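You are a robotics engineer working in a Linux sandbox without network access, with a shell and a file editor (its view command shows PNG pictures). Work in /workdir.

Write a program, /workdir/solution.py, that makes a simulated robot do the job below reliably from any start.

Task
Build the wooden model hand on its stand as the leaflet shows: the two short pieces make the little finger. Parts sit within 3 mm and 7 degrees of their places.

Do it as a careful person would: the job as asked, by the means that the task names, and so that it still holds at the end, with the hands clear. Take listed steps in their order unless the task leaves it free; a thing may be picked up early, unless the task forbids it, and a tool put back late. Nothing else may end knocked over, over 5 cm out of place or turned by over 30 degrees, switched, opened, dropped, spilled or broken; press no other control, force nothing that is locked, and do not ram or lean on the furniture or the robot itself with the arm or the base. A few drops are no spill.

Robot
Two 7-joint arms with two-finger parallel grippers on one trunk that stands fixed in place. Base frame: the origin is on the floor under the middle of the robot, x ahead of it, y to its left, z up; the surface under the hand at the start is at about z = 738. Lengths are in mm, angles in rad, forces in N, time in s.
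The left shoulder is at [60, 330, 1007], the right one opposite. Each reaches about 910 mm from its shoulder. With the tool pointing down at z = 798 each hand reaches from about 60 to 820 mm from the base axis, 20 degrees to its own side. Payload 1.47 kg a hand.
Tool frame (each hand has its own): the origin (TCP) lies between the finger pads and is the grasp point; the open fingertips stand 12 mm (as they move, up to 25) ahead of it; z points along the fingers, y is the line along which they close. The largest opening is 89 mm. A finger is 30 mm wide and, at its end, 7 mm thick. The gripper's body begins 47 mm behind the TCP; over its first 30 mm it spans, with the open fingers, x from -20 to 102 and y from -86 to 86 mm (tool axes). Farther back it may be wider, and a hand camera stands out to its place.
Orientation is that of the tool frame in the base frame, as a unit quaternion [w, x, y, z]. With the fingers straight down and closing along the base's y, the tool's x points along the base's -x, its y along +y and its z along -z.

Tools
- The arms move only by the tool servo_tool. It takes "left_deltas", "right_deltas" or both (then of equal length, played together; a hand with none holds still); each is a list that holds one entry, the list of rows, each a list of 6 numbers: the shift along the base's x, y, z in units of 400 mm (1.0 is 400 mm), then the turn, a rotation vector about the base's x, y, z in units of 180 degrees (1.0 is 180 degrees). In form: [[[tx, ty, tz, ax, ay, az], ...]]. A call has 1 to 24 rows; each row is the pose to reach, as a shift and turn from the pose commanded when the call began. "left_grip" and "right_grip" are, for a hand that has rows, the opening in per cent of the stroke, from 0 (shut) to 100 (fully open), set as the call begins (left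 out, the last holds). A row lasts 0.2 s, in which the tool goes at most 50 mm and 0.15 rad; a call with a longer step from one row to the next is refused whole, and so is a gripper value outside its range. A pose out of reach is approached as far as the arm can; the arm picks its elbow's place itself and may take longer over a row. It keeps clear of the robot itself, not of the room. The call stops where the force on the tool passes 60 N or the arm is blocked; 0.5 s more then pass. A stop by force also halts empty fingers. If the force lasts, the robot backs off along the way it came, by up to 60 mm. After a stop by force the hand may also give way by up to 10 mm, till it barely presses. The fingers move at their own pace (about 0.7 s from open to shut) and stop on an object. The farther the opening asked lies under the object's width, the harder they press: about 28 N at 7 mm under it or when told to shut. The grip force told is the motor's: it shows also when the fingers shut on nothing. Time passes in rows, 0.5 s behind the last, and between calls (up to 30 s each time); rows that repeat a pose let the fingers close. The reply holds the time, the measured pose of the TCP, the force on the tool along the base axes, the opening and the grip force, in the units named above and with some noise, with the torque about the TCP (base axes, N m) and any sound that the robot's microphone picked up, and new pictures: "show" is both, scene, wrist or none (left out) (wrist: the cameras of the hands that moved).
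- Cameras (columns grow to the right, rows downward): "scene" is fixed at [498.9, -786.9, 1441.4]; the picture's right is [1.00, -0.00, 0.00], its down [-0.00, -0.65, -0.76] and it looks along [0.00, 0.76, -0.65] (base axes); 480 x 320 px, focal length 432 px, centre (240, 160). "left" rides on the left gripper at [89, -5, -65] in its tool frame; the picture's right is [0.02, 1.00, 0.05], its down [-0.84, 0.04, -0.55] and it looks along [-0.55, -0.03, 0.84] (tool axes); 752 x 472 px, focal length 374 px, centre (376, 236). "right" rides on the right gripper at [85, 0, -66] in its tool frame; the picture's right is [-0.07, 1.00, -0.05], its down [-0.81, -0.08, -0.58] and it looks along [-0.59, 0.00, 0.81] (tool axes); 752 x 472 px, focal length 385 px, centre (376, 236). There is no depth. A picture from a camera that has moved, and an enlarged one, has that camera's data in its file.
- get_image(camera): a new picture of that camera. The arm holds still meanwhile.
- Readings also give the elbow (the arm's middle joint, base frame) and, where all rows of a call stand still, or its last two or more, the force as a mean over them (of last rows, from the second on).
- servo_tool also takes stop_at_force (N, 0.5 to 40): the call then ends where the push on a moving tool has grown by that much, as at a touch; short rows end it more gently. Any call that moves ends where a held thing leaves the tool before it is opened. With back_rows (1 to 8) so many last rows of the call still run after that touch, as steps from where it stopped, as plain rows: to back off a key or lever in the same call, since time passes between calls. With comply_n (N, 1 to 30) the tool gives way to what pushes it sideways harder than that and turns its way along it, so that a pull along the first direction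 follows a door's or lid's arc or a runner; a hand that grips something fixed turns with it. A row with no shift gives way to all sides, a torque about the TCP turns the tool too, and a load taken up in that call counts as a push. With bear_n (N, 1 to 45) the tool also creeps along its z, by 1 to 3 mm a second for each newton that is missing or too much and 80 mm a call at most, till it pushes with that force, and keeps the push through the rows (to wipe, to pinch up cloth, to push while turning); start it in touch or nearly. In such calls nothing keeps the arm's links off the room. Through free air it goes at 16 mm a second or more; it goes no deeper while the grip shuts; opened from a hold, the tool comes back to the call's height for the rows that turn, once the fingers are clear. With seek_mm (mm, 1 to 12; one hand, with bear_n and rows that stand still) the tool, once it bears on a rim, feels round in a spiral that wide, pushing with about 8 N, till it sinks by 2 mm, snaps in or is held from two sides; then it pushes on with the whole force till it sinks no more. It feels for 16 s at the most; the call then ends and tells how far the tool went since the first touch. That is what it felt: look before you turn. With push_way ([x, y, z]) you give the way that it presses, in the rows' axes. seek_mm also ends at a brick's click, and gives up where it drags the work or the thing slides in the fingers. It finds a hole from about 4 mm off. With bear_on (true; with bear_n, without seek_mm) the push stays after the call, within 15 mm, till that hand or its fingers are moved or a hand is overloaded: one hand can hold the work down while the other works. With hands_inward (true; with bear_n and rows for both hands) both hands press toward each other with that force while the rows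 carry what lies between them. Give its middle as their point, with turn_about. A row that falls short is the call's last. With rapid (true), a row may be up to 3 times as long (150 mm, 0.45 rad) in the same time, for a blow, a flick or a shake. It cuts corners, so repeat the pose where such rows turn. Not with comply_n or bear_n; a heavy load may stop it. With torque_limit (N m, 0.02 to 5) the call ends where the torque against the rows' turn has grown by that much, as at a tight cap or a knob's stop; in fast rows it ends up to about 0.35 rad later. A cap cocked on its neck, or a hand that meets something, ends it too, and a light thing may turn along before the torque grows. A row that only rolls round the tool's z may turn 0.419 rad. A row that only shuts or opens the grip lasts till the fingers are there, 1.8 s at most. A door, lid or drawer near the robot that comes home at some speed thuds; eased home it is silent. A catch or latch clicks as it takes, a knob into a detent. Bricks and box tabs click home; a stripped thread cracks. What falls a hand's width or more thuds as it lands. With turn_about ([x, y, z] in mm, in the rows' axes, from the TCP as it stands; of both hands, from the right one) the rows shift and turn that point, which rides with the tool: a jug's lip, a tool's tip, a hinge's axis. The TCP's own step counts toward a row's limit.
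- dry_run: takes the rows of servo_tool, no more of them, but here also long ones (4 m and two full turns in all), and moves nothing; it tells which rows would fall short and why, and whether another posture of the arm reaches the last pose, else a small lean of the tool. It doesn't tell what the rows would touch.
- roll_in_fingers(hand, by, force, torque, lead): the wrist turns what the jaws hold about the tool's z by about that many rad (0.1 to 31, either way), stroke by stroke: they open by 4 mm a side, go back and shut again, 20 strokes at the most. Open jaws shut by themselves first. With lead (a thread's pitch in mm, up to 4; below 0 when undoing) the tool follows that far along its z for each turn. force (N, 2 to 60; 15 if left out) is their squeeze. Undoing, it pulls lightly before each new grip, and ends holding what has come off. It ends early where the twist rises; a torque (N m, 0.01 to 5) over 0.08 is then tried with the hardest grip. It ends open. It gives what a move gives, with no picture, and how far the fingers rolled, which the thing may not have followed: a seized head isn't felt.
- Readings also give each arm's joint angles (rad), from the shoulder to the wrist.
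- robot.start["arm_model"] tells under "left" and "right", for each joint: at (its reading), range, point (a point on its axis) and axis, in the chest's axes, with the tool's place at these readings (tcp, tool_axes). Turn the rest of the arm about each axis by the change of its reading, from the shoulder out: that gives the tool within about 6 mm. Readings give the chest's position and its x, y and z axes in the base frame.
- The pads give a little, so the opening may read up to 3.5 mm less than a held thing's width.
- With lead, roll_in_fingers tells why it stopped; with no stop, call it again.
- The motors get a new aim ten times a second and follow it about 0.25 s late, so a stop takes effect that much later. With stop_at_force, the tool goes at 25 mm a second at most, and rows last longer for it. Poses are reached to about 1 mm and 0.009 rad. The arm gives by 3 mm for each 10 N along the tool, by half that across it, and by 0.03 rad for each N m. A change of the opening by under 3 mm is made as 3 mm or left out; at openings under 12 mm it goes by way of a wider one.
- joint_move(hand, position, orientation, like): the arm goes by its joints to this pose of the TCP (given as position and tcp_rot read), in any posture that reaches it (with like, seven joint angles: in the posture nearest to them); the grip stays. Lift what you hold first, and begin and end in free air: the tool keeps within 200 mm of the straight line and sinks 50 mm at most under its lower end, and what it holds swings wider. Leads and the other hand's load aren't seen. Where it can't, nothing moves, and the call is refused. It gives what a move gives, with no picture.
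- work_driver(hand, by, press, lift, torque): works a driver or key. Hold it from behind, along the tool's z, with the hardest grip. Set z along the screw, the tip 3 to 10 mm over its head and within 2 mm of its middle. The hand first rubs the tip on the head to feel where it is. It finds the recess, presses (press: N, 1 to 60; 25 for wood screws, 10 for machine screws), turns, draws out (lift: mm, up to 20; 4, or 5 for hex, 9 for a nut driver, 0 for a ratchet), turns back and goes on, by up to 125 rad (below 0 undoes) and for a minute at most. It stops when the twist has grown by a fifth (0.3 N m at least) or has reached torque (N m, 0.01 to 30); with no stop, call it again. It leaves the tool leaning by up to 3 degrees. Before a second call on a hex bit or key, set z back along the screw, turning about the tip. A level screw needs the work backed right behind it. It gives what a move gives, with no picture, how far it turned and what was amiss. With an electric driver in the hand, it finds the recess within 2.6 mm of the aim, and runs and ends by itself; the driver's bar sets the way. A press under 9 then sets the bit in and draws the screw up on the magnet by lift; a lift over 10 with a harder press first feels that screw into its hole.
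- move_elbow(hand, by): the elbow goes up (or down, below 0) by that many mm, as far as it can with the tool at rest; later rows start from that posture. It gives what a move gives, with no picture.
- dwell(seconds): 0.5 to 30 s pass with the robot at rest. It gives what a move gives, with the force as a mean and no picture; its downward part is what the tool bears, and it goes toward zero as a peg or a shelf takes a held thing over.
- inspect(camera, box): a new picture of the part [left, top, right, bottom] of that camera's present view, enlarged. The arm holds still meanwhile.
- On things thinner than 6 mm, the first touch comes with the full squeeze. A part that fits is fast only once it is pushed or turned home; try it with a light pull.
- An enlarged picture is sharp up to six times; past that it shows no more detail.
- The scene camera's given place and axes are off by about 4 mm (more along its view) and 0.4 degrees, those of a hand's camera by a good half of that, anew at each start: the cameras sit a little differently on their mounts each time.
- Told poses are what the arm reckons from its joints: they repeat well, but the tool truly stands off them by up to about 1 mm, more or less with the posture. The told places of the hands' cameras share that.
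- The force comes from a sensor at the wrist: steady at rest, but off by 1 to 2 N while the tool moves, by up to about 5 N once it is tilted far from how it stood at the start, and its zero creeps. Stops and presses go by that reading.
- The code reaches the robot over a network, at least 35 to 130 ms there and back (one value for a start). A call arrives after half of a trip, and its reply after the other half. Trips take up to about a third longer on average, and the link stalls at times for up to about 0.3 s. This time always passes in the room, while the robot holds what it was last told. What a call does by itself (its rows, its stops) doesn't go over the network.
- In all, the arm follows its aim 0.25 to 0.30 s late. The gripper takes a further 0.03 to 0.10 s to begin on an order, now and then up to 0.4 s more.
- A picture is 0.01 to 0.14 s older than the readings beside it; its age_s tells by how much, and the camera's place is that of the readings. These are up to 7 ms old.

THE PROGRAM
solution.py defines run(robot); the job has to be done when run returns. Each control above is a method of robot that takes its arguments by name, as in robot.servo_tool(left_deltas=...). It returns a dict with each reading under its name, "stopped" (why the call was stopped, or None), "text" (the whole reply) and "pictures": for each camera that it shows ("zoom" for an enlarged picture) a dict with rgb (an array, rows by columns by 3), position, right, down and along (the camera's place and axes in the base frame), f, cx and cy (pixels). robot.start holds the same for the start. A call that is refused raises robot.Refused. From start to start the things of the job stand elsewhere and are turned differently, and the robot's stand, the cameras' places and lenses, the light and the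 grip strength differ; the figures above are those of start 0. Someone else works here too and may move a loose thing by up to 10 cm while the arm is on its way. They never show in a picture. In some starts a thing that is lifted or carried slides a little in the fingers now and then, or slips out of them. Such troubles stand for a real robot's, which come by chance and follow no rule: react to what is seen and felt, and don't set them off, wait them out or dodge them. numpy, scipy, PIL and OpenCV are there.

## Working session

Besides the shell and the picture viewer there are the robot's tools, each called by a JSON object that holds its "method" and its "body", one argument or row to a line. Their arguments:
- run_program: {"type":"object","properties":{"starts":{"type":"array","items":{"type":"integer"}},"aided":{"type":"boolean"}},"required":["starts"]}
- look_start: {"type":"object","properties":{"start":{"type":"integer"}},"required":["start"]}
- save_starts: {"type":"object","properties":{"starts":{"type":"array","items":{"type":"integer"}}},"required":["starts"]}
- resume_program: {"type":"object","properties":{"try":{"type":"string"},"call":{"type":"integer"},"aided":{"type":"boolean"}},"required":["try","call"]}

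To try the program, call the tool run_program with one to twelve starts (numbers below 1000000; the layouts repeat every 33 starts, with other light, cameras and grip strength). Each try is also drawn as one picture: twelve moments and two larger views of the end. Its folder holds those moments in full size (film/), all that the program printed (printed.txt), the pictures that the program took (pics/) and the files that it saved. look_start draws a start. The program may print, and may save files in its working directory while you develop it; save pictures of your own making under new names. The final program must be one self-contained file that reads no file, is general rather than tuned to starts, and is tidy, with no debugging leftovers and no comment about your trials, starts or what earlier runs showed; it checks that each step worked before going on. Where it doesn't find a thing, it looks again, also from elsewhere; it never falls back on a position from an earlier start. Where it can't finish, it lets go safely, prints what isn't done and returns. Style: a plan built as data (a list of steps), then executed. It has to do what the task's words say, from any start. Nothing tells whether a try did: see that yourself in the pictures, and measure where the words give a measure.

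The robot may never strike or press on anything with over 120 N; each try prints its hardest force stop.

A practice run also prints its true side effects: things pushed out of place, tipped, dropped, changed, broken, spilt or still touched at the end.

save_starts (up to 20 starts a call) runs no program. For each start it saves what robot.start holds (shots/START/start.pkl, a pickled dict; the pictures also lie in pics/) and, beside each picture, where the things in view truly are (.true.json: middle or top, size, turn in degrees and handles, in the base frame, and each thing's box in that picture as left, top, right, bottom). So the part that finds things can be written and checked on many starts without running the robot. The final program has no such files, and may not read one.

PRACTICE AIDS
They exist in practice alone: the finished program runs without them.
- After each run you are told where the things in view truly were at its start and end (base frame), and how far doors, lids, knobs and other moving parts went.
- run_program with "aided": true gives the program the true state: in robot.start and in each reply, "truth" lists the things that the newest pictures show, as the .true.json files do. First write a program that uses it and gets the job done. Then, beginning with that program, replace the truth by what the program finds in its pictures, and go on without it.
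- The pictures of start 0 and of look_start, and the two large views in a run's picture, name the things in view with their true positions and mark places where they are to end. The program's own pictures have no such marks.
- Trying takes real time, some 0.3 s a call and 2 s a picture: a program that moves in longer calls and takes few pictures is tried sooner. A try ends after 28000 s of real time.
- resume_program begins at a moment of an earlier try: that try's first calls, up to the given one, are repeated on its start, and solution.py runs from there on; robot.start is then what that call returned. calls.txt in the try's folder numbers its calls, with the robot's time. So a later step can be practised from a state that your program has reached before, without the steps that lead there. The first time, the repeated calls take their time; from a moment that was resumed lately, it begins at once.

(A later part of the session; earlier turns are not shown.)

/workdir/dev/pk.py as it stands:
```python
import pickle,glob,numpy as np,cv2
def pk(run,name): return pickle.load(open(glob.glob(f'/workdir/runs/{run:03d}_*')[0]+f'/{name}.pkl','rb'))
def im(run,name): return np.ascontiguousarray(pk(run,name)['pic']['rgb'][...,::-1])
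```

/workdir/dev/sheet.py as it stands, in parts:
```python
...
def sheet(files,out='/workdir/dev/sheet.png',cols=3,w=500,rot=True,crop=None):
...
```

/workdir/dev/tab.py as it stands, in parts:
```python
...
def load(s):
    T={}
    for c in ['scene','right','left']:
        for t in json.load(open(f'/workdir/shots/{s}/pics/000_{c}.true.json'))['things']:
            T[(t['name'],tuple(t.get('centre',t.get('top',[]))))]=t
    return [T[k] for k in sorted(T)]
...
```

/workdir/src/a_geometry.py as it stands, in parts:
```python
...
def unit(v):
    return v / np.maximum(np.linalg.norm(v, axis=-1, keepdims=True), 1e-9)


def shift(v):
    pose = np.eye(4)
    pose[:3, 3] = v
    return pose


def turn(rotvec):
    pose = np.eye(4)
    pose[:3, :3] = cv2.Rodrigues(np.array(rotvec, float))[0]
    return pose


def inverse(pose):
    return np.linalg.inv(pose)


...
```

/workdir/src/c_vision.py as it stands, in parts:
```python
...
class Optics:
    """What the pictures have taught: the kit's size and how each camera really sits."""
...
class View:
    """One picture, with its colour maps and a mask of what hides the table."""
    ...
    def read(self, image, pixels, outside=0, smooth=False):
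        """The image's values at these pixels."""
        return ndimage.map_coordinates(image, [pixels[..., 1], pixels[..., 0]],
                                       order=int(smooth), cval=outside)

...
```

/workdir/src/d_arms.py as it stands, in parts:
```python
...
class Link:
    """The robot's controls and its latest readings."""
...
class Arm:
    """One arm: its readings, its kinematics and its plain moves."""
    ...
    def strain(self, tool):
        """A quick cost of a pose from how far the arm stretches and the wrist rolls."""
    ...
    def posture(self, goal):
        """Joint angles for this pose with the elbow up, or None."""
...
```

```bash
cd /workdir && cat dev/lib.py dev/e6.py dev/tab.py dev/sheet.py; cat dev/tab.txt | head -150
```

```text
import glob,sys,time
sys.path.insert(0,'/workdir/dev')
for f in sorted(glob.glob('/workdir/src/[a-y]_*.py')): exec(compile(open(f).read(),f,'exec'))
from pk import *; from sheet import sheet; from tab import load
np.set_printoptions(precision=2,suppress=True,linewidth=170)
KIND={'wrist stand':'stand','wooden palm':'palm','thick thumb':'thumb','long finger joint':'long joint','short finger joint':'short joint','long fingertip':'long tip','short fingertip':'short tip'}
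def true_part(t):
    P=shift([*t['centre'][:2],t['foot_top_z'][0]])@turn(Z*np.radians(t['yaw']))
    if 'palm' in t['name']: P=P@shift(X*7.9*t['size'][2]/95)
    return Part(KIND[t['name']],P)
def overlay(v,parts,around=(),k=1):
    o=cv2.resize(np.ascontiguousarray(v.rgb[...,::-1]),None,fx=k,fy=k,interpolation=cv2.INTER_CUBIC)
    for p in parts:
        pts,pl,gap,gr=v.edges(p,v.cover([q for q in list(parts)+list(around) if q is not p]),1.5)
        for (x,y),g,r in zip(v.project(pts)[0],gap,gr):
            cv2.circle(o,(int(((x+.5)*k-.5)*16),int(((y+.5)*k-.5)*16)),14,(255,60,0) if abs(g)<0.4+0.8*r else (0,0,255),-1,cv2.LINE_AA,4)
    return o
import pickle
def aimed(mount, eye, target, roll):
    along = unit(np.asarray(target, float) - eye)
    up = unit(Z + 0.5 * X)
    right = unit(np.cross(along, up))
    pose = shift(eye); pose[:3, :3] = np.array([right, np.cross(along, right), along]).T
    return pose @ turn(roll * Z) @ inverse(mount)
def run(robot):
    link=Link(robot); arms={n:Arm(link,n) for n in('left','right')}; op=Optics(); out=[]
    strip=lambda r:{k:v for k,v in r.items() if k!='pictures'}
    for n,p in robot.start['pictures'].items(): out.append((n,p,strip(link.readings)))
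    mounts={n:inverse(a.pose)@View(robot.start['pictures'][n],n,op).told for n,a in arms.items()}
    for a in arms.values():
        a.slide(nudged(a.pose,Z*max(0,1085-a.pose[2,3])),40)
    def go(a,eye,tg,roll=0):
        m=np.array([1,a.side,1]); g=aimed(mounts[a.name],eye*m+[0,30,0],np.r_[tg,740]*m+[0,30,0],roll*a.side); q=a.posture(g)
        q0=a.joints; low=min(a.frames(q0+(q-q0)*t)[0][2,3] for t in np.linspace(0,1,20))
        a.swing(q); print(a.name,g[:3,3].round(),round(low),q.round(2),(a.joints-q).round(2),between(a.pose,g)[0].round(1),link.readings['time'])
    def shot(n): out.append((n,link.call('get_image',camera=n)['pictures'][n],strip(link.readings)))
    park=([400,500,1180],[560,250])
    for a in arms.values(): go(a,*park)
    for n in ('left','right','scene'): shot(n)
    for a in arms.values():
        for eye,tg in (([380,150,1180],[540,120]),([700,130,1180],[720,100]),([660,470,1180],[660,280])):
            go(a,eye,tg); shot(a.name)
        go(a,*park)
    pickle.dump(out,open('survey.pkl','wb'))
    print('\n'*3000)
import json,glob,os,pickle,numpy as np
def load(s):
    T={}
    for c in ['scene','right','left']:
        for t in json.load(open(f'/workdir/shots/{s}/pics/000_{c}.true.json'))['things']:
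            T[(t['name'],tuple(t.get('centre',t.get('top',[]))))]=t
    return [T[k] for k in sorted(T)]
if __name__=='__main__':
  for s in sorted(map(int,os.listdir('shots'))):
    T=load(s)
    d=pickle.load(open(f'shots/{s}/start.pkl','rb'))
    print('---',s,len(T),d['left_position'],d['left_tcp_rot'],d['right_position'],d['right_tcp_rot'],d['pictures']['scene']['position'],d['chest position'])
    for t in T:
        print('  ',t['name'],t.get('centre'),t.get('size'),t.get('yaw'),t.get('tilt'),t.get('foot_top_z'),{a:b for a,b in t.items() if a not in('name','centre','size','yaw','tilt','foot_top_z','box')} or '')
import cv2,numpy as np,sys
def sheet(files,out='/workdir/dev/sheet.png',cols=3,w=500,rot=True,crop=None):
    ims=[]
    for f in files:
        im=cv2.imread(f) if isinstance(f,str) else f
        if crop: im=im[crop[1]:crop[3],crop[0]:crop[2]]
        if rot: im=im[::-1,::-1]
        im=cv2.resize(im,(w,int(round(im.shape[0]*w/im.shape[1]))),interpolation=cv2.INTER_AREA if im.shape[1]>w else cv2.INTER_CUBIC); ims.append(im)
    h=max(i.shape[0] for i in ims)
    ims=[cv2.copyMakeBorder(i,0,h-i.shape[0],0,0,cv2.BORDER_CONSTANT) for i in ims]
    while len(ims)%cols: ims.append(ims[0]*0)
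    cv2.imwrite(out,np.vstack([np.hstack(ims[i:i+cols]) for i in range(0,len(ims),cols)]))
if __name__=='__main__':
    sheet(sys.argv[3:],cols=int(sys.argv[1]),w=int(sys.argv[2]))
--- 0 12 [369, 131.6, 1072.7] [0, 0, 1, 0] [381.3, -262, 1080.9] [-0.001, 0.001, 1, 0] [ 498.9 -786.9 1441.4] [-0, -0, 1007.1]
   long finger joint [393, -69, 762] [20, 20, 50] -94 0 [738, 787] 
   long finger joint [473, 99, 762] [20, 20, 50] 154 0 [738, 787] 
   long finger joint [637, -52, 762] [20, 20, 50] 53 0 [738, 787] 
   long fingertip [478, -163, 764] [18, 18, 52] -6 0 [738, 790] 
   long fingertip [585, 16, 776] [18, 18, 52] -32 0 [750, 802] 
   long fingertip [585, 161, 764] [18, 18, 52] 152 0 [738, 790] 
   peg board [516, 6, 748] [117, 224, 20] -69 0 [737, 758] 
   short finger joint [466, -107, 756] [17, 17, 37] 127 0 [738, 775] 
   short fingertip [431, 66, 757] [16, 16, 38] -150 0 [738, 776] 
   thick thumb [536, -39, 780] [24, 24, 60] 70 0 [750, 810] 
   wooden palm [710, -268, 788] [109, 35, 101] 46 0 [738, 838] 
   wrist stand [641, -176, 770] [117, 117, 66] 92 0 [737, 803] 
--- 1 13 [378.3, 101.2, 1085.4] [0, 0, 1, 0] [426.6, -248.4, 1073.4] [0.001, 0.001, 1, 0] [ 595.9 -680.4 1477.3] [-0.1, 0.1, 1006.8]
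   grooved post [772, -322, 818] [24, 24, 155] -82 0 [740, 895] 
   long finger joint [446, -55, 761] [20, 20, 50] 114 0 [735, 786] 
   long finger joint [455, 181, 761] [20, 20, 50] 26 0 [735, 786] 
   long finger joint [641, -185, 761] [20, 20, 50] -13 0 [735, 786] 
   long fingertip [612, 256, 762] [18, 18, 52] -70 0 [735, 788] 
   long fingertip [647, 87, 762] [18, 18, 52] 178 0 [735, 788] 
   long fingertip [738, -139, 762] [18, 18, 52] -29 0 [735, 788] 
   peg board [527, 101, 746] [117, 225, 20] -54 0 [735, 756] 
   short finger joint [526, -2, 754] [17, 17, 37] 14 0 [735, 773] 
   short fingertip [487, 204, 755] [16, 16, 38] -9 0 [735, 774] 
   thick thumb [739, 9, 765] [25, 25, 60] -178 0 [735, 795] 
   wooden palm [808, -209, 786] [109, 35, 101] -64 0 [735, 837] 
   wrist stand [583, -74, 769] [117, 117, 66] 137 0 [736, 802] 
--- 2 15 [418.7, 195.6, 1026.4] [0, 0.001, 1, -0.002] [435.5, -157.1, 1066.7] [0, 0, 1, 0] [ 489.1 -633.3 1513.1] [0.1, -0.2, 1006.9]
   grooved post [662, -363, 827] [24, 24, 155] -66 0 [749, 904] 
   grooved post [719, -338, 827] [24, 24, 155] -66 0 [749, 904] 
   long finger joint [571, 237, 768] [18, 18, 47] 137 0 [744, 791] 
   long finger joint [575, -125, 768] [18, 18, 47] -128 0 [744, 791] 
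   long finger joint [698, 173, 780] [18, 18, 47] 153 0 [756, 803] 
   long fingertip [457, 32, 769] [17, 17, 49] -73 0 [744, 793] 
   long fingertip [462, 128, 769] [17, 17, 49] 166 0 [744, 793] 
   long fingertip [539, -60, 769] [17, 17, 49] -107 0 [744, 793] 
   peep sight [576, -403, 766] [30, 19, 45] -105 0 [744, 789] 
   peg board [614, 157, 754] [110, 211, 19] -86 0 [744, 763] 
   short finger joint [502, -144, 762] [16, 16, 35] 136 0 [744, 779] 
   short fingertip [782, -95, 762] [15, 15, 36] -110 0 [744, 780] 
   thick thumb [592, -304, 772] [23, 23, 56] -110 0 [744, 800] 
   wooden palm [604, -194, 792] [102, 33, 95] 148 0 [744, 839] 
   wrist stand [666, 29, 775] [110, 110, 62] 101 0 [744, 806] 
--- 3 12 [451.4, 221.9, 1067.9] [0, 0, 1, 0] [442, -137.6, 1052.2] [0, 0, 1, 0] [ 754.  -859.9 1778.9] [-0.2, -0.1, 1006.9]
   long finger joint [517, 46, 771] [18, 18, 45] -50 0 [748, 794] 
   long finger joint [552, 10, 759] [18, 18, 45] 167 0 [737, 782] 
   long finger joint [574, 128, 771] [18, 18, 45] 175 0 [748, 794] 
   long fingertip [471, -34, 760] [17, 17, 47] -100 0 [737, 784] 
   long fingertip [517, -12, 760] [17, 17, 47] 1 0 [737, 784] 
   long fingertip [639, 335, 744] [17, 17, 47] 42 92 [733, 755] 
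   peg board [520, 102, 746] [106, 203, 18] -46 0 [737, 755] 
   short finger joint [638, 139, 754] [15, 15, 34] -15 0 [737, 770] 
   short fingertip [699, 88, 754] [14, 14, 35] 124 0 [737, 771] 
   thick thumb [712, 12, 764] [22, 22, 54] 29 0 [737, 791] 
   wooden palm [816, -179, 782] [99, 32, 92] -96 0 [737, 828] 
   wrist stand [626, -78, 767] [106, 106, 60] 95 0 [737, 796] 
--- 4 16 [442.4, 135.5, 981.2] [0, 0.001, 1, 0] [461.5, -294.9, 1007.6] [0.001, 0, 1, -0.001] [ 712.5 -784.5 1336.5] [-0, -0.2, 1007]
   grooved post [762, -396, 815] [24, 24, 155] -63 0 [737, 892] 
   grooved post [817, -368, 815] [24, 24, 155] -63 0 [737, 892] 
   leaflet [815, 83, 856] [392, 180, 247] -61 0 [732, 980] 
   long finger joint [473, -10, 755] [18, 18, 45] -165 0 [732, 777] 
   long finger joint [638, -127, 755] [18, 18, 45] 128 0 [732, 777] 
   long finger joint [663, -190, 755] [18, 18, 45] -18 0 [732, 777] 
   long fingertip [381, 76, 756] [16, 16, 47] 18 0 [732, 779] 
   long fingertip [428, 96, 767] [16, 16, 47] 26 0 [744, 791] 
   long fingertip [499, -47, 756] [16, 16, 47] -65 0 [732, 779] 
   peep sight [688, -488, 753] [30, 19, 43] -87 0 [732, 775] 
   peg board [515, 116, 741] [105, 202, 18] -48 0 [732, 750] 
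   short finger joint [752, -140, 749] [15, 15, 33] 169 0 [732, 766] 
   short fingertip [510, -189, 749] [14, 14, 34] 81 0 [732, 767] 
   thick thumb [415, -57, 759] [22, 22, 54] -172 0 [732, 786] 
   wooden palm [705, -323, 778] [98, 32, 91] -169 0 [732, 823] 
   wrist stand [587, -46, 762] [105, 105, 59] -64 0 [732, 791] 
--- 5 12 [428.3, 176.3, 1047.7] [0, 0, 1, 0] [438.5, -147.1, 1038.1] [0, -0.001, 1, 0] [ 735.8 -689.9 1384.2] [0.1, -0.1, 1006.8]
   long finger joint [503, 190, 762] [18, 18, 47] -150 0 [738, 785] 
   long finger joint [666, 222, 762] [18, 18, 47] 49 0 [738, 785] 
   long finger joint [676, -28, 762] [18, 18, 47] -23 0 [738, 785] 
   long fingertip [440, 126, 763] [17, 17, 49] -80 0 [738, 787] 
   long fingertip [570, 276, 763] [17, 17, 49] -29 0 [738, 787] 
   long fingertip [753, 147, 763] [17, 17, 49] 144 0 [738, 787] 
   peg board [549, 100, 748] [109, 210, 19] -51 0 [738, 757] 
   short finger joint [585, 170, 768] [16, 16, 35] -123 0 [750, 785] 
   short fingertip [611, 297, 756] [15, 15, 36] -100 0 [738, 774] 
   thick thumb [669, -179, 766] [23, 23, 56] 14 0 [738, 794] 
   wooden palm [614, -112, 786] [102, 33, 95] 153 0 [738, 833] 
   wrist stand [769, 13, 769] [109, 109, 62] -52 0 [738, 800] 
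--- 6 12 [379.8, 265, 1103.5] [0, 0, 1, 0] [494.2, -14.8, 1022.6] [0, 0, 1, 0] [ 839.8 -484.7 1485.1] [-0.1, 0, 1007]
   long finger joint [631, 326, 773] [18, 18, 47] -109 0 [749, 797] 
   long finger joint [724, 143, 773] [18, 18, 47] -99 0 [749, 797] 
   long finger joint [757, 183, 773] [18, 18, 47] -163 0 [749, 797] 
   long fingertip [424, 173, 774] [17, 17, 49] -21 0 [749, 799] 
   long fingertip [474, 115, 774] [17, 17, 49] -109 0 [749, 799] 
   long fingertip [761, 238, 774] [17, 17, 49] 47 0 [749, 799] 
   peg board [495, 275, 759] [110, 211, 19] -51 0 [749, 769] 
   short finger joint [367, 144, 767] [16, 16, 35] 27 0 [749, 785] 
   short fingertip [470, 370, 768] [15, 15, 36] 101 0 [749, 786] 
   thick thumb [792, 129, 778] [23, 23, 56] 84 0 [749, 806] 
   wooden palm [755, -26, 797] [102, 33, 95] 89 0 [749, 845] 
   wrist stand [613, 169, 781] [110, 110, 62] -23 0 [749, 812] 
--- 7 15 [487.8, 177.9, 984] [0, 0, 1, 0] [531.5, -281.2, 1014.8] [-0.001, -0.001, 1, 0.001] [ -31.5 -135.4 1474.3] [-0.2, 0, 1006.9]
   grooved post [904, -193, 821] [24, 24, 155] -8 0 [743, 898] 
   leaflet [783, 265, 862] [391, 179, 247] -34 0 [738, 986] 
   long finger joint [463, 170, 772] [17, 17, 44] 98 0 [750, 794] 
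   long finger joint [487, -44, 761] [17, 17, 44] 115 0 [738, 783] 
   long finger joint [648, -28, 761] [17, 17, 44] 34 0 [738, 783] 
   long fingertip [478, 36, 762] [16, 16, 46] 167 0 [738, 785] 
   long fingertip [584, -26, 762] [16, 16, 46] 20 0 [738, 785] 
   long fingertip [722, 102, 762] [16, 16, 46] -125 0 [738, 785] 
   peep sight [868, -287, 759] [26, 17, 41] 35 0 [739, 780] 
   peg board [418, 131, 747] [104, 200, 18] -29 0 [738, 756] 
   short finger joint [526, -91, 755] [15, 15, 33] -5 0 [738, 772] 
   short fingertip [541, 270, 756] [14, 14, 34] 176 0 [738, 773] 
   thick thumb [769, -183, 765] [22, 22, 53] -19 0 [738, 791] 
   wooden palm [842, 26, 783] [97, 31, 90] -50 0 [738, 828] 
   wrist stand [624, 70, 768] [104, 104, 59] -33 0 [739, 797] 
--- 8 16 [436.5, 154.9, 993.1] [0, -0.001, 1, 0] [481.2, -280.2, 1015.1] [0.001, 0, 1, 0] [ 686.5 -676.7 1492.7] [-0.2, -0.1, 1007]
   grooved post [796, -406, 828] [24, 24, 155] -35 0 [750, 905] 
   grooved post [832, -355, 828] [24, 24, 155] -35 0 [750, 905] 
   leaflet [809, 134, 876] [416, 191, 263] -54 0 [745, 1008] 
   long finger joint [440, -141, 767] [17, 17, 44] -160 0 [745, 789] 
   long finger joint [506, -30, 767] [17, 17, 44] 146 0 [745, 789] 
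   long finger joint [514, 69, 778] [17, 17, 44] -161 0 [756, 801] 
   long fingertip [520, 140, 768] [16, 16, 46] 106 0 [745, 791] 
   long fingertip [538, -108, 768] [16, 16, 46] -131 0 [745, 791] 
   long fingertip [600, -180, 768] [16, 16, 46] 32 0 [745, 791] 
   peep sight [700, -444, 766] [27, 18, 42] 22 0 [745, 787] 
   peg board [448, 22, 754] [103, 198, 18] -46 0 [745, 763] 
   short finger joint [578, 175, 762] [15, 15, 33] 87 0 [745, 778] 
   short fingertip [552, -289, 762] [14, 14, 34] 166 0 [745, 779] 
   thick thumb [607, -234, 771] [22, 22, 53] 155 0 [745, 798] 
   wooden palm [756, -295, 790] [96, 31, 89] 5 0 [745, 834] 
   wrist stand [660, -107, 774] [103, 103, 58] -62 0 [745, 803] 
--- 9 13 [380.2, 426.3, 1072.3] [-0.001, 0, 1, -0.001] [383.8, 74.7, 1070] [0, -0.002, 1, -0.001] [1119.5 -336.4 1768.4] [-0.1, -0.1, 1007]
   leaflet [571, 683, 867] [428, 196, 270] -10 0 [732, 1002] 
   long finger joint [328, 505, 756] [19, 19, 48] 178 0 [732, 780] 
   long finger joint [357, 276, 756] [19, 19, 48] 15 0 [732, 780] 
   long finger joint [552, 256, 756] [19, 19, 48] 117 0 [732, 780] 
   long fingertip [311, 472, 757] [18, 18, 50] 121 0 [732, 782] 
   long fingertip [429, 485, 770] [18, 18, 50] 46 0 [744, 795] 
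   long fingertip [616, 353, 757] [18, 18, 50] -175 0 [732, 782] 
   peg board [375, 439, 742] [113, 217, 19] -23 0 [732, 752] 
   short finger joint [478, 334, 750] [16, 16, 36] -77 0 [732, 768] 
   short fingertip [433, 357, 739] [15, 15, 37] -113 94 [727, 751] 
   thick thumb [819, 514, 761] [24, 24, 57] 135 0 [732, 790] 
   wooden palm [732, 466, 781] [105, 34, 97] 78 0 [732, 830] 
   wrist stand [596, 461, 764] [113, 113, 64] -105 0 [732, 796] 
--- 10 12 [384.2, 258.6, 1075.7] [0, 0.001, 1, 0] [375, -112.8, 1078.7] [0.001, 0, 1, 0] [ 820.6 -766.4 1707.8] [0.2, -0, 1006.9]
   long finger joint [484, 249, 779] [18, 18, 46] -156 0 [756, 802] 
   long finger joint [502, 65, 768] [18, 18, 46] 76 0 [745, 790] 
   long finger joint [589, -50, 768] [18, 18, 46] -7 0 [745, 790] 
```

```bash
cd /workdir && cat dev/pk.py && cat > dev/t1.py <<'EOF'
exec(open('/workdir/dev/lib.py').read())
import pickle
class R: pass
r=R(); r.start=pickle.load(open('shots/9/start.pkl','rb'))
link=Link(r); arms={n:Arm(link,n) for n in('left','right')}; op=Optics()
print(r.start['arm_model']['left']['range'])
def aimed(mount, eye, target, roll):
    along = unit(np.asarray(target, float) - eye)
    up = unit(Z + 0.5 * X)
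    right = unit(np.cross(along, up))
    pose = shift(eye); pose[:3, :3] = np.array([right, np.cross(along, right), along]).T
    return pose @ turn(roll * Z) @ inverse(mount)
mounts={n:inverse(a.pose)@View(r.start['pictures'][n],n,op).told for n,a in arms.items()}
for a in arms.values():
  for eye,tg in (([400,500,1180],[560,250]),([380,150,1180],[540,120]),([420,120,1180],[560,100]),([450,120,1180],[560,100]),([700,130,1180],[720,100]),([660,470,1180],[660,280])):
    m=np.array([1,a.side,1]); g=aimed(mounts[a.name],eye*m+[0,30,0],np.r_[tg,740]*m+[0,30,0],0); q=a.posture(g)
    a.limits[3]=[0.3,3.2]; q2=a.posture(g); a.limits[3]=[0.72,2.75]
    print(a.name,eye,tg,g[:3,3],g[:3,2],g[:3,0],a.strain(g),q,q2)
EOF
python3 dev/t1.py
```

```text
import pickle,glob,numpy as np,cv2
def pk(run,name): return pickle.load(open(glob.glob(f'/workdir/runs/{run:03d}_*')[0]+f'/{name}.pkl','rb'))
def im(run,name): return np.ascontiguousarray(pk(run,name)['pic']['rgb'][...,::-1])
[[-3.05433, 3.05433], [-2.02458, 2.05949], [-3.05433, 3.05433], [-0.05236, 3.15905], [-3.05433, 3.05433], [-1.65806, 3.10669], [-3.05433, 3.05433]]
left [400, 500, 1180] [560, 250] [ 398.92  505.24 1076.39] [ 0.67 -0.55 -0.5 ] [ 0.53 -0.12  0.84] 0.062493304057672436 [-1.   -0.38 -0.04  2.37  1.02  1.47 -1.76] [-1.   -0.38 -0.04  2.37  1.02  1.47 -1.76]
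left [380, 150, 1180] [540, 120] [ 373.44  183.29 1073.72] [ 0.75 -0.04 -0.66] [ 0.66 -0.06  0.75] 0.023098003872606573 None [ 0.53 -1.04  0.08  2.84 -0.56  0.66  0.85]
left [420, 120, 1180] [560, 100] [ 408.94  154.62 1074.15] [ 0.72 -0.01 -0.69] [ 0.69 -0.05  0.72] 0.027356074305827666 [ 0.54 -0.79  0.07  2.69 -0.64  0.64  0.95] [ 0.54 -0.79  0.07  2.69 -0.64  0.64  0.95]
left [450, 120, 1180] [560, 100] [ 432.36  154.84 1075.05] [ 0.68 -0.02 -0.73] [ 0.73 -0.06  0.68] 0.02564821273604351 [ 0.5  -0.69  0.06  2.6  -0.56  0.63  0.84] [ 0.5  -0.69  0.06  2.6  -0.56  0.63  0.84]
left [700, 130, 1180] [720, 100] [ 662.65  165.45 1080.38] [ 0.52 -0.07 -0.85] [ 0.84 -0.11  0.53] 0.017941368231216885 [ 0.29  0.1  -0.01  1.81 -0.12  0.68  0.23] [ 0.29  0.1  -0.01  1.81 -0.12  0.68  0.23]
left [660, 470, 1180] [660, 280] [ 630.63  490.96 1078.  ] [ 0.41 -0.59 -0.7 ] [ 0.67 -0.34  0.67] 0.06386584098868853 [-0.59  0.3   0.05  1.54  0.8   1.35 -1.35] [-0.59  0.3   0.05  1.54  0.8   1.35 -1.35]
right [400, 500, 1180] [560, 250] [ 398.85 -438.62 1075.86] [ 0.69  0.58 -0.44] [0.51 0.05 0.86] 0.04139609747873311 [-0.87 -0.57 -0.06  2.56  1.1   1.41 -1.67] [-0.87 -0.57 -0.06  2.56  1.1   1.41 -1.67]
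right [380, 150, 1180] [540, 120] [ 376.17 -117.73 1071.32] [ 0.79  0.07 -0.61] [0.61 0.01 0.79] 0.04333652219838887 [ 0.67 -0.84  0.1   2.75 -0.82  0.63  1.26] [ 0.67 -0.84  0.1   2.75 -0.82  0.63  1.26]
right [420, 120, 1180] [560, 100] [ 411.69  -89.16 1071.55] [ 0.76  0.04 -0.64] [0.64 0.01 0.76] 0.04655902764547695 [ 0.7  -0.62  0.07  2.59 -0.88  0.65  1.32] [ 0.7  -0.62  0.07  2.59 -0.88  0.65  1.32]
right [450, 120, 1180] [560, 100] [ 434.9   -89.37 1072.28] [ 0.72  0.05 -0.69] [0.69 0.02 0.72] 0.04263428597917925 [ 0.65 -0.54  0.06  2.52 -0.78  0.62  1.19] [ 0.65 -0.54  0.06  2.52 -0.78  0.62  1.19]
right [700, 130, 1180] [720, 100] [ 664.22  -99.78 1077.28] [ 0.57  0.1  -0.82] [0.82 0.06 0.58] 0.023095597901400068 [ 0.41  0.15 -0.02  1.78 -0.21  0.61  0.43] [ 0.41  0.15 -0.02  1.78 -0.21  0.61  0.43]
right [660, 470, 1180] [660, 280] [ 629.   -424.62 1076.88] [ 0.43  0.63 -0.65] [0.67 0.27 0.7 ] 0.044098790274324715 [-0.49  0.18  0.04  1.73  0.91  1.25 -1.33] [-0.49  0.18  0.04  1.73  0.91  1.25 -1.33]
```

```bash
cd /workdir && sed -i 's/\[380,150,1180\],\[540,120\]/[440,140,1180],[560,110]/; s/park=(\[400,500,1180\]/park=([420,500,1180]/' dev/e6.py && cat src/[a-d]_*.py dev/e6.py > solution.py && grep -n "1180" dev/e6.py
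```

```text
20:    park=([420,500,1180],[560,250])
24:        for eye,tg in (([440,140,1180],[560,110]),([700,130,1180],[720,100]),([660,470,1180],[660,280])):
```

{"method": "run_program", "body": {
  "starts": [9,4],
  "aided": true
}}

```text
start 9: the program ran to its end; ended at 32 s after 21 calls; force stops 0; side effects: none; picture: runs/010_start9/film.png
truly, at the start (base frame, mm): wrist stand middle [596.0, 461.0, 764.0], turned -105.0 degrees; wooden palm middle [732.0, 466.0, 781.0], turned 78.0 degrees; long finger joint middle [328.0, 505.0, 756.0], turned 178.0 degrees; long fingertip middle [429.0, 485.0, 770.0], turned 46.0 degrees; long finger joint middle [552.0, 256.0, 756.0], turned 117.0 degrees; long fingertip middle [616.0, 353.0, 757.0], turned -175.0 degrees; long finger joint middle [357.0, 276.0, 756.0], turned 15.0 degrees; long fingertip middle [311.0, 472.0, 757.0], turned 121.0 degrees; short finger joint middle [478.0, 334.0, 750.0], turned -77.0 degrees; short fingertip middle [433.0, 357.0, 739.0], turned -113.0 degrees; thick thumb middle [819.0, 514.0, 761.0], turned 135.0 degrees; peg board middle [375.0, 439.0, 742.0], turned -23.0 degrees; leaflet middle [571.0, 683.0, 867.0], turned -10.0 degrees
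truly, at the end (base frame, mm): wrist stand middle [596.0, 461.0, 764.0], turned -105.0 degrees; wooden palm middle [732.0, 466.0, 781.0], turned 78.0 degrees; long finger joint middle [328.0, 505.0, 756.0], turned 178.0 degrees; long fingertip middle [429.0, 485.0, 770.0], turned 46.0 degrees; long finger joint middle [552.0, 256.0, 756.0], turned 117.0 degrees; long fingertip middle [616.0, 353.0, 757.0], turned -175.0 degrees; long finger joint middle [357.0, 276.0, 756.0], turned 15.0 degrees; long fingertip middle [311.0, 472.0, 757.0], turned 121.0 degrees; short finger joint middle [478.0, 334.0, 750.0], turned -77.0 degrees; short fingertip middle [433.0, 357.0, 739.0], turned -113.0 degrees; thick thumb middle [819.0, 514.0, 761.0], turned 135.0 degrees; leaflet middle [571.0, 683.0, 867.0], turned -10.0 degrees; peg board middle [375.0, 439.0, 742.0], turned -23.0 degrees; light switch rocker middle [488.0, 874.0, 1185.0], turned to 7.0 degrees (shut -7.0, open 7.0)
truly, parts that move: light switch rocker turns from -7 (shut) to 7 (open) degrees: 7 at the start, 7 to 7 on the way, 7 at the end

start 4: the program crashed; ended at 9 s after 7 calls; force stops 0; side effects: none; picture: runs/010_start4/film.png
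truly, at the start (base frame, mm): wrist stand middle [587.0, -46.0, 762.0], turned -64.0 degrees; wooden palm middle [705.0, -323.0, 778.0], turned -169.0 degrees; long finger joint middle [473.0, -10.0, 755.0], turned -165.0 degrees; long fingertip middle [428.0, 96.0, 767.0], turned 26.0 degrees; long finger joint middle [663.0, -190.0, 755.0], turned -18.0 degrees; long fingertip middle [499.0, -47.0, 756.0], turned -65.0 degrees; long finger joint middle [638.0, -127.0, 755.0], turned 128.0 degrees; long fingertip middle [381.0, 76.0, 756.0], turned 18.0 degrees; short finger joint middle [752.0, -140.0, 749.0], turned 169.0 degrees; short fingertip middle [510.0, -189.0, 749.0], turned 81.0 degrees; thick thumb middle [415.0, -57.0, 759.0], turned -172.0 degrees; peg board middle [515.0, 116.0, 741.0], turned -48.0 degrees; grooved post middle [762.0, -396.0, 815.0], turned -63.0 degrees; peep sight middle [688.0, -488.0, 753.0], turned -87.0 degrees; leaflet middle [815.0, 83.0, 856.0], turned -61.0 degrees; grooved post middle [817.0, -368.0, 815.0], turned -63.0 degrees
truly, at the end (base frame, mm): wrist stand middle [587.0, -46.0, 762.0], turned -64.0 degrees; wooden palm middle [705.0, -323.0, 778.0], turned -169.0 degrees; long finger joint middle [473.0, -10.0, 755.0], turned -165.0 degrees; long fingertip middle [428.0, 96.0, 767.0], turned 26.0 degrees; long finger joint middle [663.0, -190.0, 755.0], turned -18.0 degrees; long fingertip middle [499.0, -47.0, 756.0], turned -65.0 degrees; long finger joint middle [638.0, -127.0, 755.0], turned 128.0 degrees; long fingertip middle [381.0, 76.0, 756.0], turned 18.0 degrees; short finger joint middle [752.0, -140.0, 749.0], turned 169.0 degrees; short fingertip middle [510.0, -189.0, 749.0], turned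 81.0 degrees; thick thumb middle [415.0, -57.0, 759.0], turned -172.0 degrees; peep sight middle [688.0, -488.0, 753.0], turned -87.0 degrees; grooved post middle [762.0, -396.0, 815.0], turned -63.0 degrees; door middle [570.0, 913.0, 991.0], turned to 0.0 degrees (shut 0.0, open 100.0)
truly, parts that move: door turns from 0 (shut) to 100 (open) degrees: 0 at the start, 0 to 0 on the way, 0 at the end
left [ 425.  501. 1072.] 1050 [-0.96 -0.28 -0.04  2.34  1.11  1.48 -1.83] [-0.01  0.    0.01 -0.    0.    0.    0.  ] [-0.2 -0.4  0.4] 5.4
right [ 408. -440. 1068.] 1068 [-0.83 -0.47 -0.05  2.46  1.01  1.43 -1.72] [ 0.04  0.   -0.03 -0.   -0.01 -0.02  0.01] [ 0.   0.  -0.4] 8.7
Traceback (most recent call last):
  File "solution.py", line 557, in run
    go(a,eye,tg); shot(a.name)
    ~~^^^^^^^^^^
  File "solution.py", line 549, in go
    q0=a.joints; low=min(a.frames(q0+(q-q0)*t)[0][2,3] for t in np.linspace(0,1,20))
                     ~~~^^^^^^^^^^^^^^^^^^^^^^^^^^^^^^^^^^^^^^^^^^^^^^^^^^^^^^^^^^^^
  File "solution.py", line 549, in <genexpr>
    q0=a.joints; low=min(a.frames(q0+(q-q0)*t)[0][2,3] for t in np.linspace(0,1,20))
                                      ~^~~
TypeError: unsupported operand type(s) for -: 'NoneType' and 'float'
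```

```bash
cd /workdir && cat > dev/t1.py <<'EOF'
exec(open('/workdir/dev/lib.py').read())
import pickle,os
class R: pass
for s in sorted(map(int,os.listdir('shots'))):
    r=R(); r.start=pickle.load(open(f'shots/{s}/start.pkl','rb'))
    link=Link(r); arms={n:Arm(link,n) for n in('left','right')}; op=Optics()
    mounts={n:inverse(a.pose)@View(r.start['pictures'][n],n,op).told for n,a in arms.items()}
    print(s,*[(m[:3,3].round(),m[:3,2],round(r.start['pictures'][n]['f'])) for n,m in mounts.items()])
EOF
python3 dev/t1.py | sed 's/array//g'
python3 - <<'EOF'
import sys; sys.path.insert(0,'/workdir/dev')
from sheet import *; import pickle
S=pickle.load(open('/workdir/runs/010_start9/survey.pkl','rb'))
sheet([np.ascontiguousarray(p['rgb'][...,::-1]) for n,p,r in S],cols=3,w=600,rot=False)
EOF
```

```text
0 (([ 89.,  -5., -65.]), ([-0.55, -0.03,  0.83]), 374) (([ 85.,   0., -66.]), ([-0.59,  0.  ,  0.81]), 385)
1 (([ 90.,  -0., -68.]), ([-0.53, -0.03,  0.85]), 400) (([ 92.,  -5., -66.]), ([-0.44, -0.01,  0.9 ]), 356)
2 (([ 92.,  -6., -68.]), ([-0.58,  0.06,  0.81]), 327) (([ 86.,  -0., -67.]), ([-0.55,  0.01,  0.84]), 361)
3 (([ 90.,   2., -66.]), ([-0.57,  0.03,  0.82]), 335) (([ 86.,  -5., -66.]), ([-0.49, -0.05,  0.87]), 357)
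4 (([ 90.,   3., -67.]), ([-0.57,  0.05,  0.82]), 393) (([ 93.,   5., -69.]), ([-0.47, -0.02,  0.88]), 372)
5 (([ 83.,  -3., -64.]), ([-0.51,  0.02,  0.86]), 398) (([ 90.,  -2., -70.]), ([-0.49,  0.  ,  0.87]), 362)
6 (([ 92.,  -4., -70.]), ([-0.47,  0.06,  0.88]), 396) (([ 87.,  -6., -67.]), ([-0.56, -0.03,  0.83]), 358)
7 (([ 89.,   4., -68.]), ([-0.47, -0.06,  0.88]), 384) (([ 87.,  -1., -70.]), ([-0.53,  0.06,  0.85]), 393)
8 (([ 89.,   1., -67.]), ([-0.45,  0.02,  0.9 ]), 363) (([ 91.,  -3., -69.]), ([-0.55,  0.01,  0.84]), 382)
9 (([ 85.,   1., -65.]), ([-0.48,  0.06,  0.88]), 366) (([ 88.,  -1., -63.]), ([-0.53, -0.01,  0.85]), 354)
10 (([ 91.,   2., -68.]), ([-0.52, -0.05,  0.85]), 387) (([ 90.,  -2., -70.]), ([-0.58,  0.03,  0.81]), 374)
11 (([ 89.,   3., -66.]), ([-0.51,  0.01,  0.86]), 346) (([ 92.,  -3., -66.]), ([-0.54,  0.04,  0.84]), 388)
12 (([ 88.,  -3., -64.]), ([-0.45,  0.02,  0.89]), 362) (([ 92.,   3., -70.]), ([-0.46, -0.05,  0.89]), 372)
13 (([ 93.,   0., -68.]), ([-0.45,  0.05,  0.89]), 372) (([ 92.,  -2., -66.]), ([-0.55,  0.02,  0.84]), 337)
14 (([ 92.,   0., -70.]), ([-0.54, -0.07,  0.84]), 345) (([ 89.,  -5., -70.]), ([-0.56,  0.05,  0.82]), 329)
15 (([ 90.,  -5., -64.]), ([-0.51, -0.06,  0.86]), 345) (([ 85.,   5., -68.]), ([-0.58,  0.07,  0.81]), 319)
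16 (([ 92.,  -3., -70.]), ([-0.54,  0.03,  0.84]), 367) (([ 86.,  -4., -65.]), ([-0.56,  0.05,  0.82]), 323)
17 (([ 91.,  -4., -66.]), ([-0.58,  0.04,  0.82]), 396) (([ 85.,   1., -66.]), ([-0.57,  0.04,  0.82]), 349)
18 (([ 94.,  -5., -70.]), ([-0.52, -0.02,  0.85]), 335) (([ 92.,   7., -65.]), ([-0.46,  0.01,  0.89]), 380)
19 (([ 92.,   5., -71.]), ([-0.49, -0.01,  0.87]), 327) (([ 87.,   4., -70.]), ([-0.55,  0.01,  0.84]), 333)
20 (([ 82.,   5., -64.]), ([-0.55, -0.03,  0.84]), 362) (([ 88.,   6., -65.]), ([-0.48, -0.06,  0.88]), 386)
21 (([ 90.,   0., -65.]), ([-0.55, -0.03,  0.83]), 394) (([ 86.,  -5., -68.]), ([-0.52, -0.02,  0.86]), 349)
22 (([ 92.,  -1., -69.]), ([-0.49,  0.04,  0.87]), 321) (([ 85.,  -2., -63.]), ([-0.44, -0.01,  0.9 ]), 322)
23 (([ 89.,   2., -70.]), ([-0.52, -0.05,  0.86]), 325) (([ 83.,  -4., -64.]), ([-0.47,  0.02,  0.88]), 372)
24 (([ 92.,   1., -66.]), ([-0.49, -0.06,  0.87]), 350) (([ 87.,   6., -68.]), ([-0.46, -0.04,  0.88]), 395)
25 (([ 87.,  -1., -65.]), ([-0.59, -0.07,  0.81]), 339) (([ 90.,  -1., -66.]), ([-0.58, -0.05,  0.81]), 327)
26 (([ 94.,  -3., -69.]), ([-0.46, -0.06,  0.89]), 328) (([ 88.,  -2., -64.]), ([-0.57, -0.02,  0.82]), 388)
27 (([ 86.,  -1., -70.]), ([-0.46, -0.03,  0.89]), 398) (([ 91.,  -1., -64.]), ([-0.47, -0.02,  0.88]), 391)
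28 (([ 85.,  -6., -68.]), ([-0.55, -0.01,  0.84]), 366) (([ 86.,  -4., -67.]), ([-0.5 ,  0.05,  0.87]), 336)
29 (([ 91.,   1., -67.]), ([-0.56,  0.05,  0.83]), 329) (([ 89.,  -4., -68.]), ([-0.54,  0.06,  0.84]), 370)
30 (([ 91.,   5., -68.]), ([-0.46, -0.03,  0.89]), 331) (([ 88.,  -5., -63.]), ([-0.51,  0.07,  0.86]), 317)
31 (([ 86.,   4., -66.]), ([-0.56, -0.03,  0.83]), 322) (([ 94.,   4., -68.]), ([-0.57, -0.04,  0.82]), 355)
32 (([ 86.,  -6., -70.]), ([-0.53,  0.03,  0.85]), 395) (([ 93.,   5., -70.]), ([-0.57,  0.05,  0.82]), 370)
33 (([ 89.,  -6., -67.]), ([-0.54, -0.04,  0.84]), 344) (([ 91.,  -2., -68.]), ([-0.47, -0.  ,  0.88]), 339)
34 (([ 86.,   2., -66.]), ([-0.56,  0.01,  0.83]), 356) (([ 89.,  -1., -66.]), ([-0.56,  0.03,  0.83]), 317)
35 (([ 85.,  -5., -66.]), ([-0.48, -0.05,  0.87]), 338) (([ 84.,  -0., -67.]), ([-0.53, -0.01,  0.85]), 376)
66 (([ 87.,  -5., -68.]), ([-0.53,  0.02,  0.85]), 328) (([ 90.,   2., -68.]), ([-0.53, -0.02,  0.85]), 339)
67 (([ 90.,   5., -66.]), ([-0.53,  0.  ,  0.85]), 380) (([ 93.,  -2., -67.]), ([-0.55, -0.03,  0.83]), 316)
68 (([ 91.,   4., -64.]), ([-0.49, -0.06,  0.87]), 381) (([ 83.,  -5., -63.]), ([-0.57, -0.05,  0.82]), 361)
99 (([ 94.,   3., -69.]), ([-0.53, -0.  ,  0.85]), 373) (([ 85.,  -3., -65.]), ([-0.57, -0.04,  0.82]), 338)
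```

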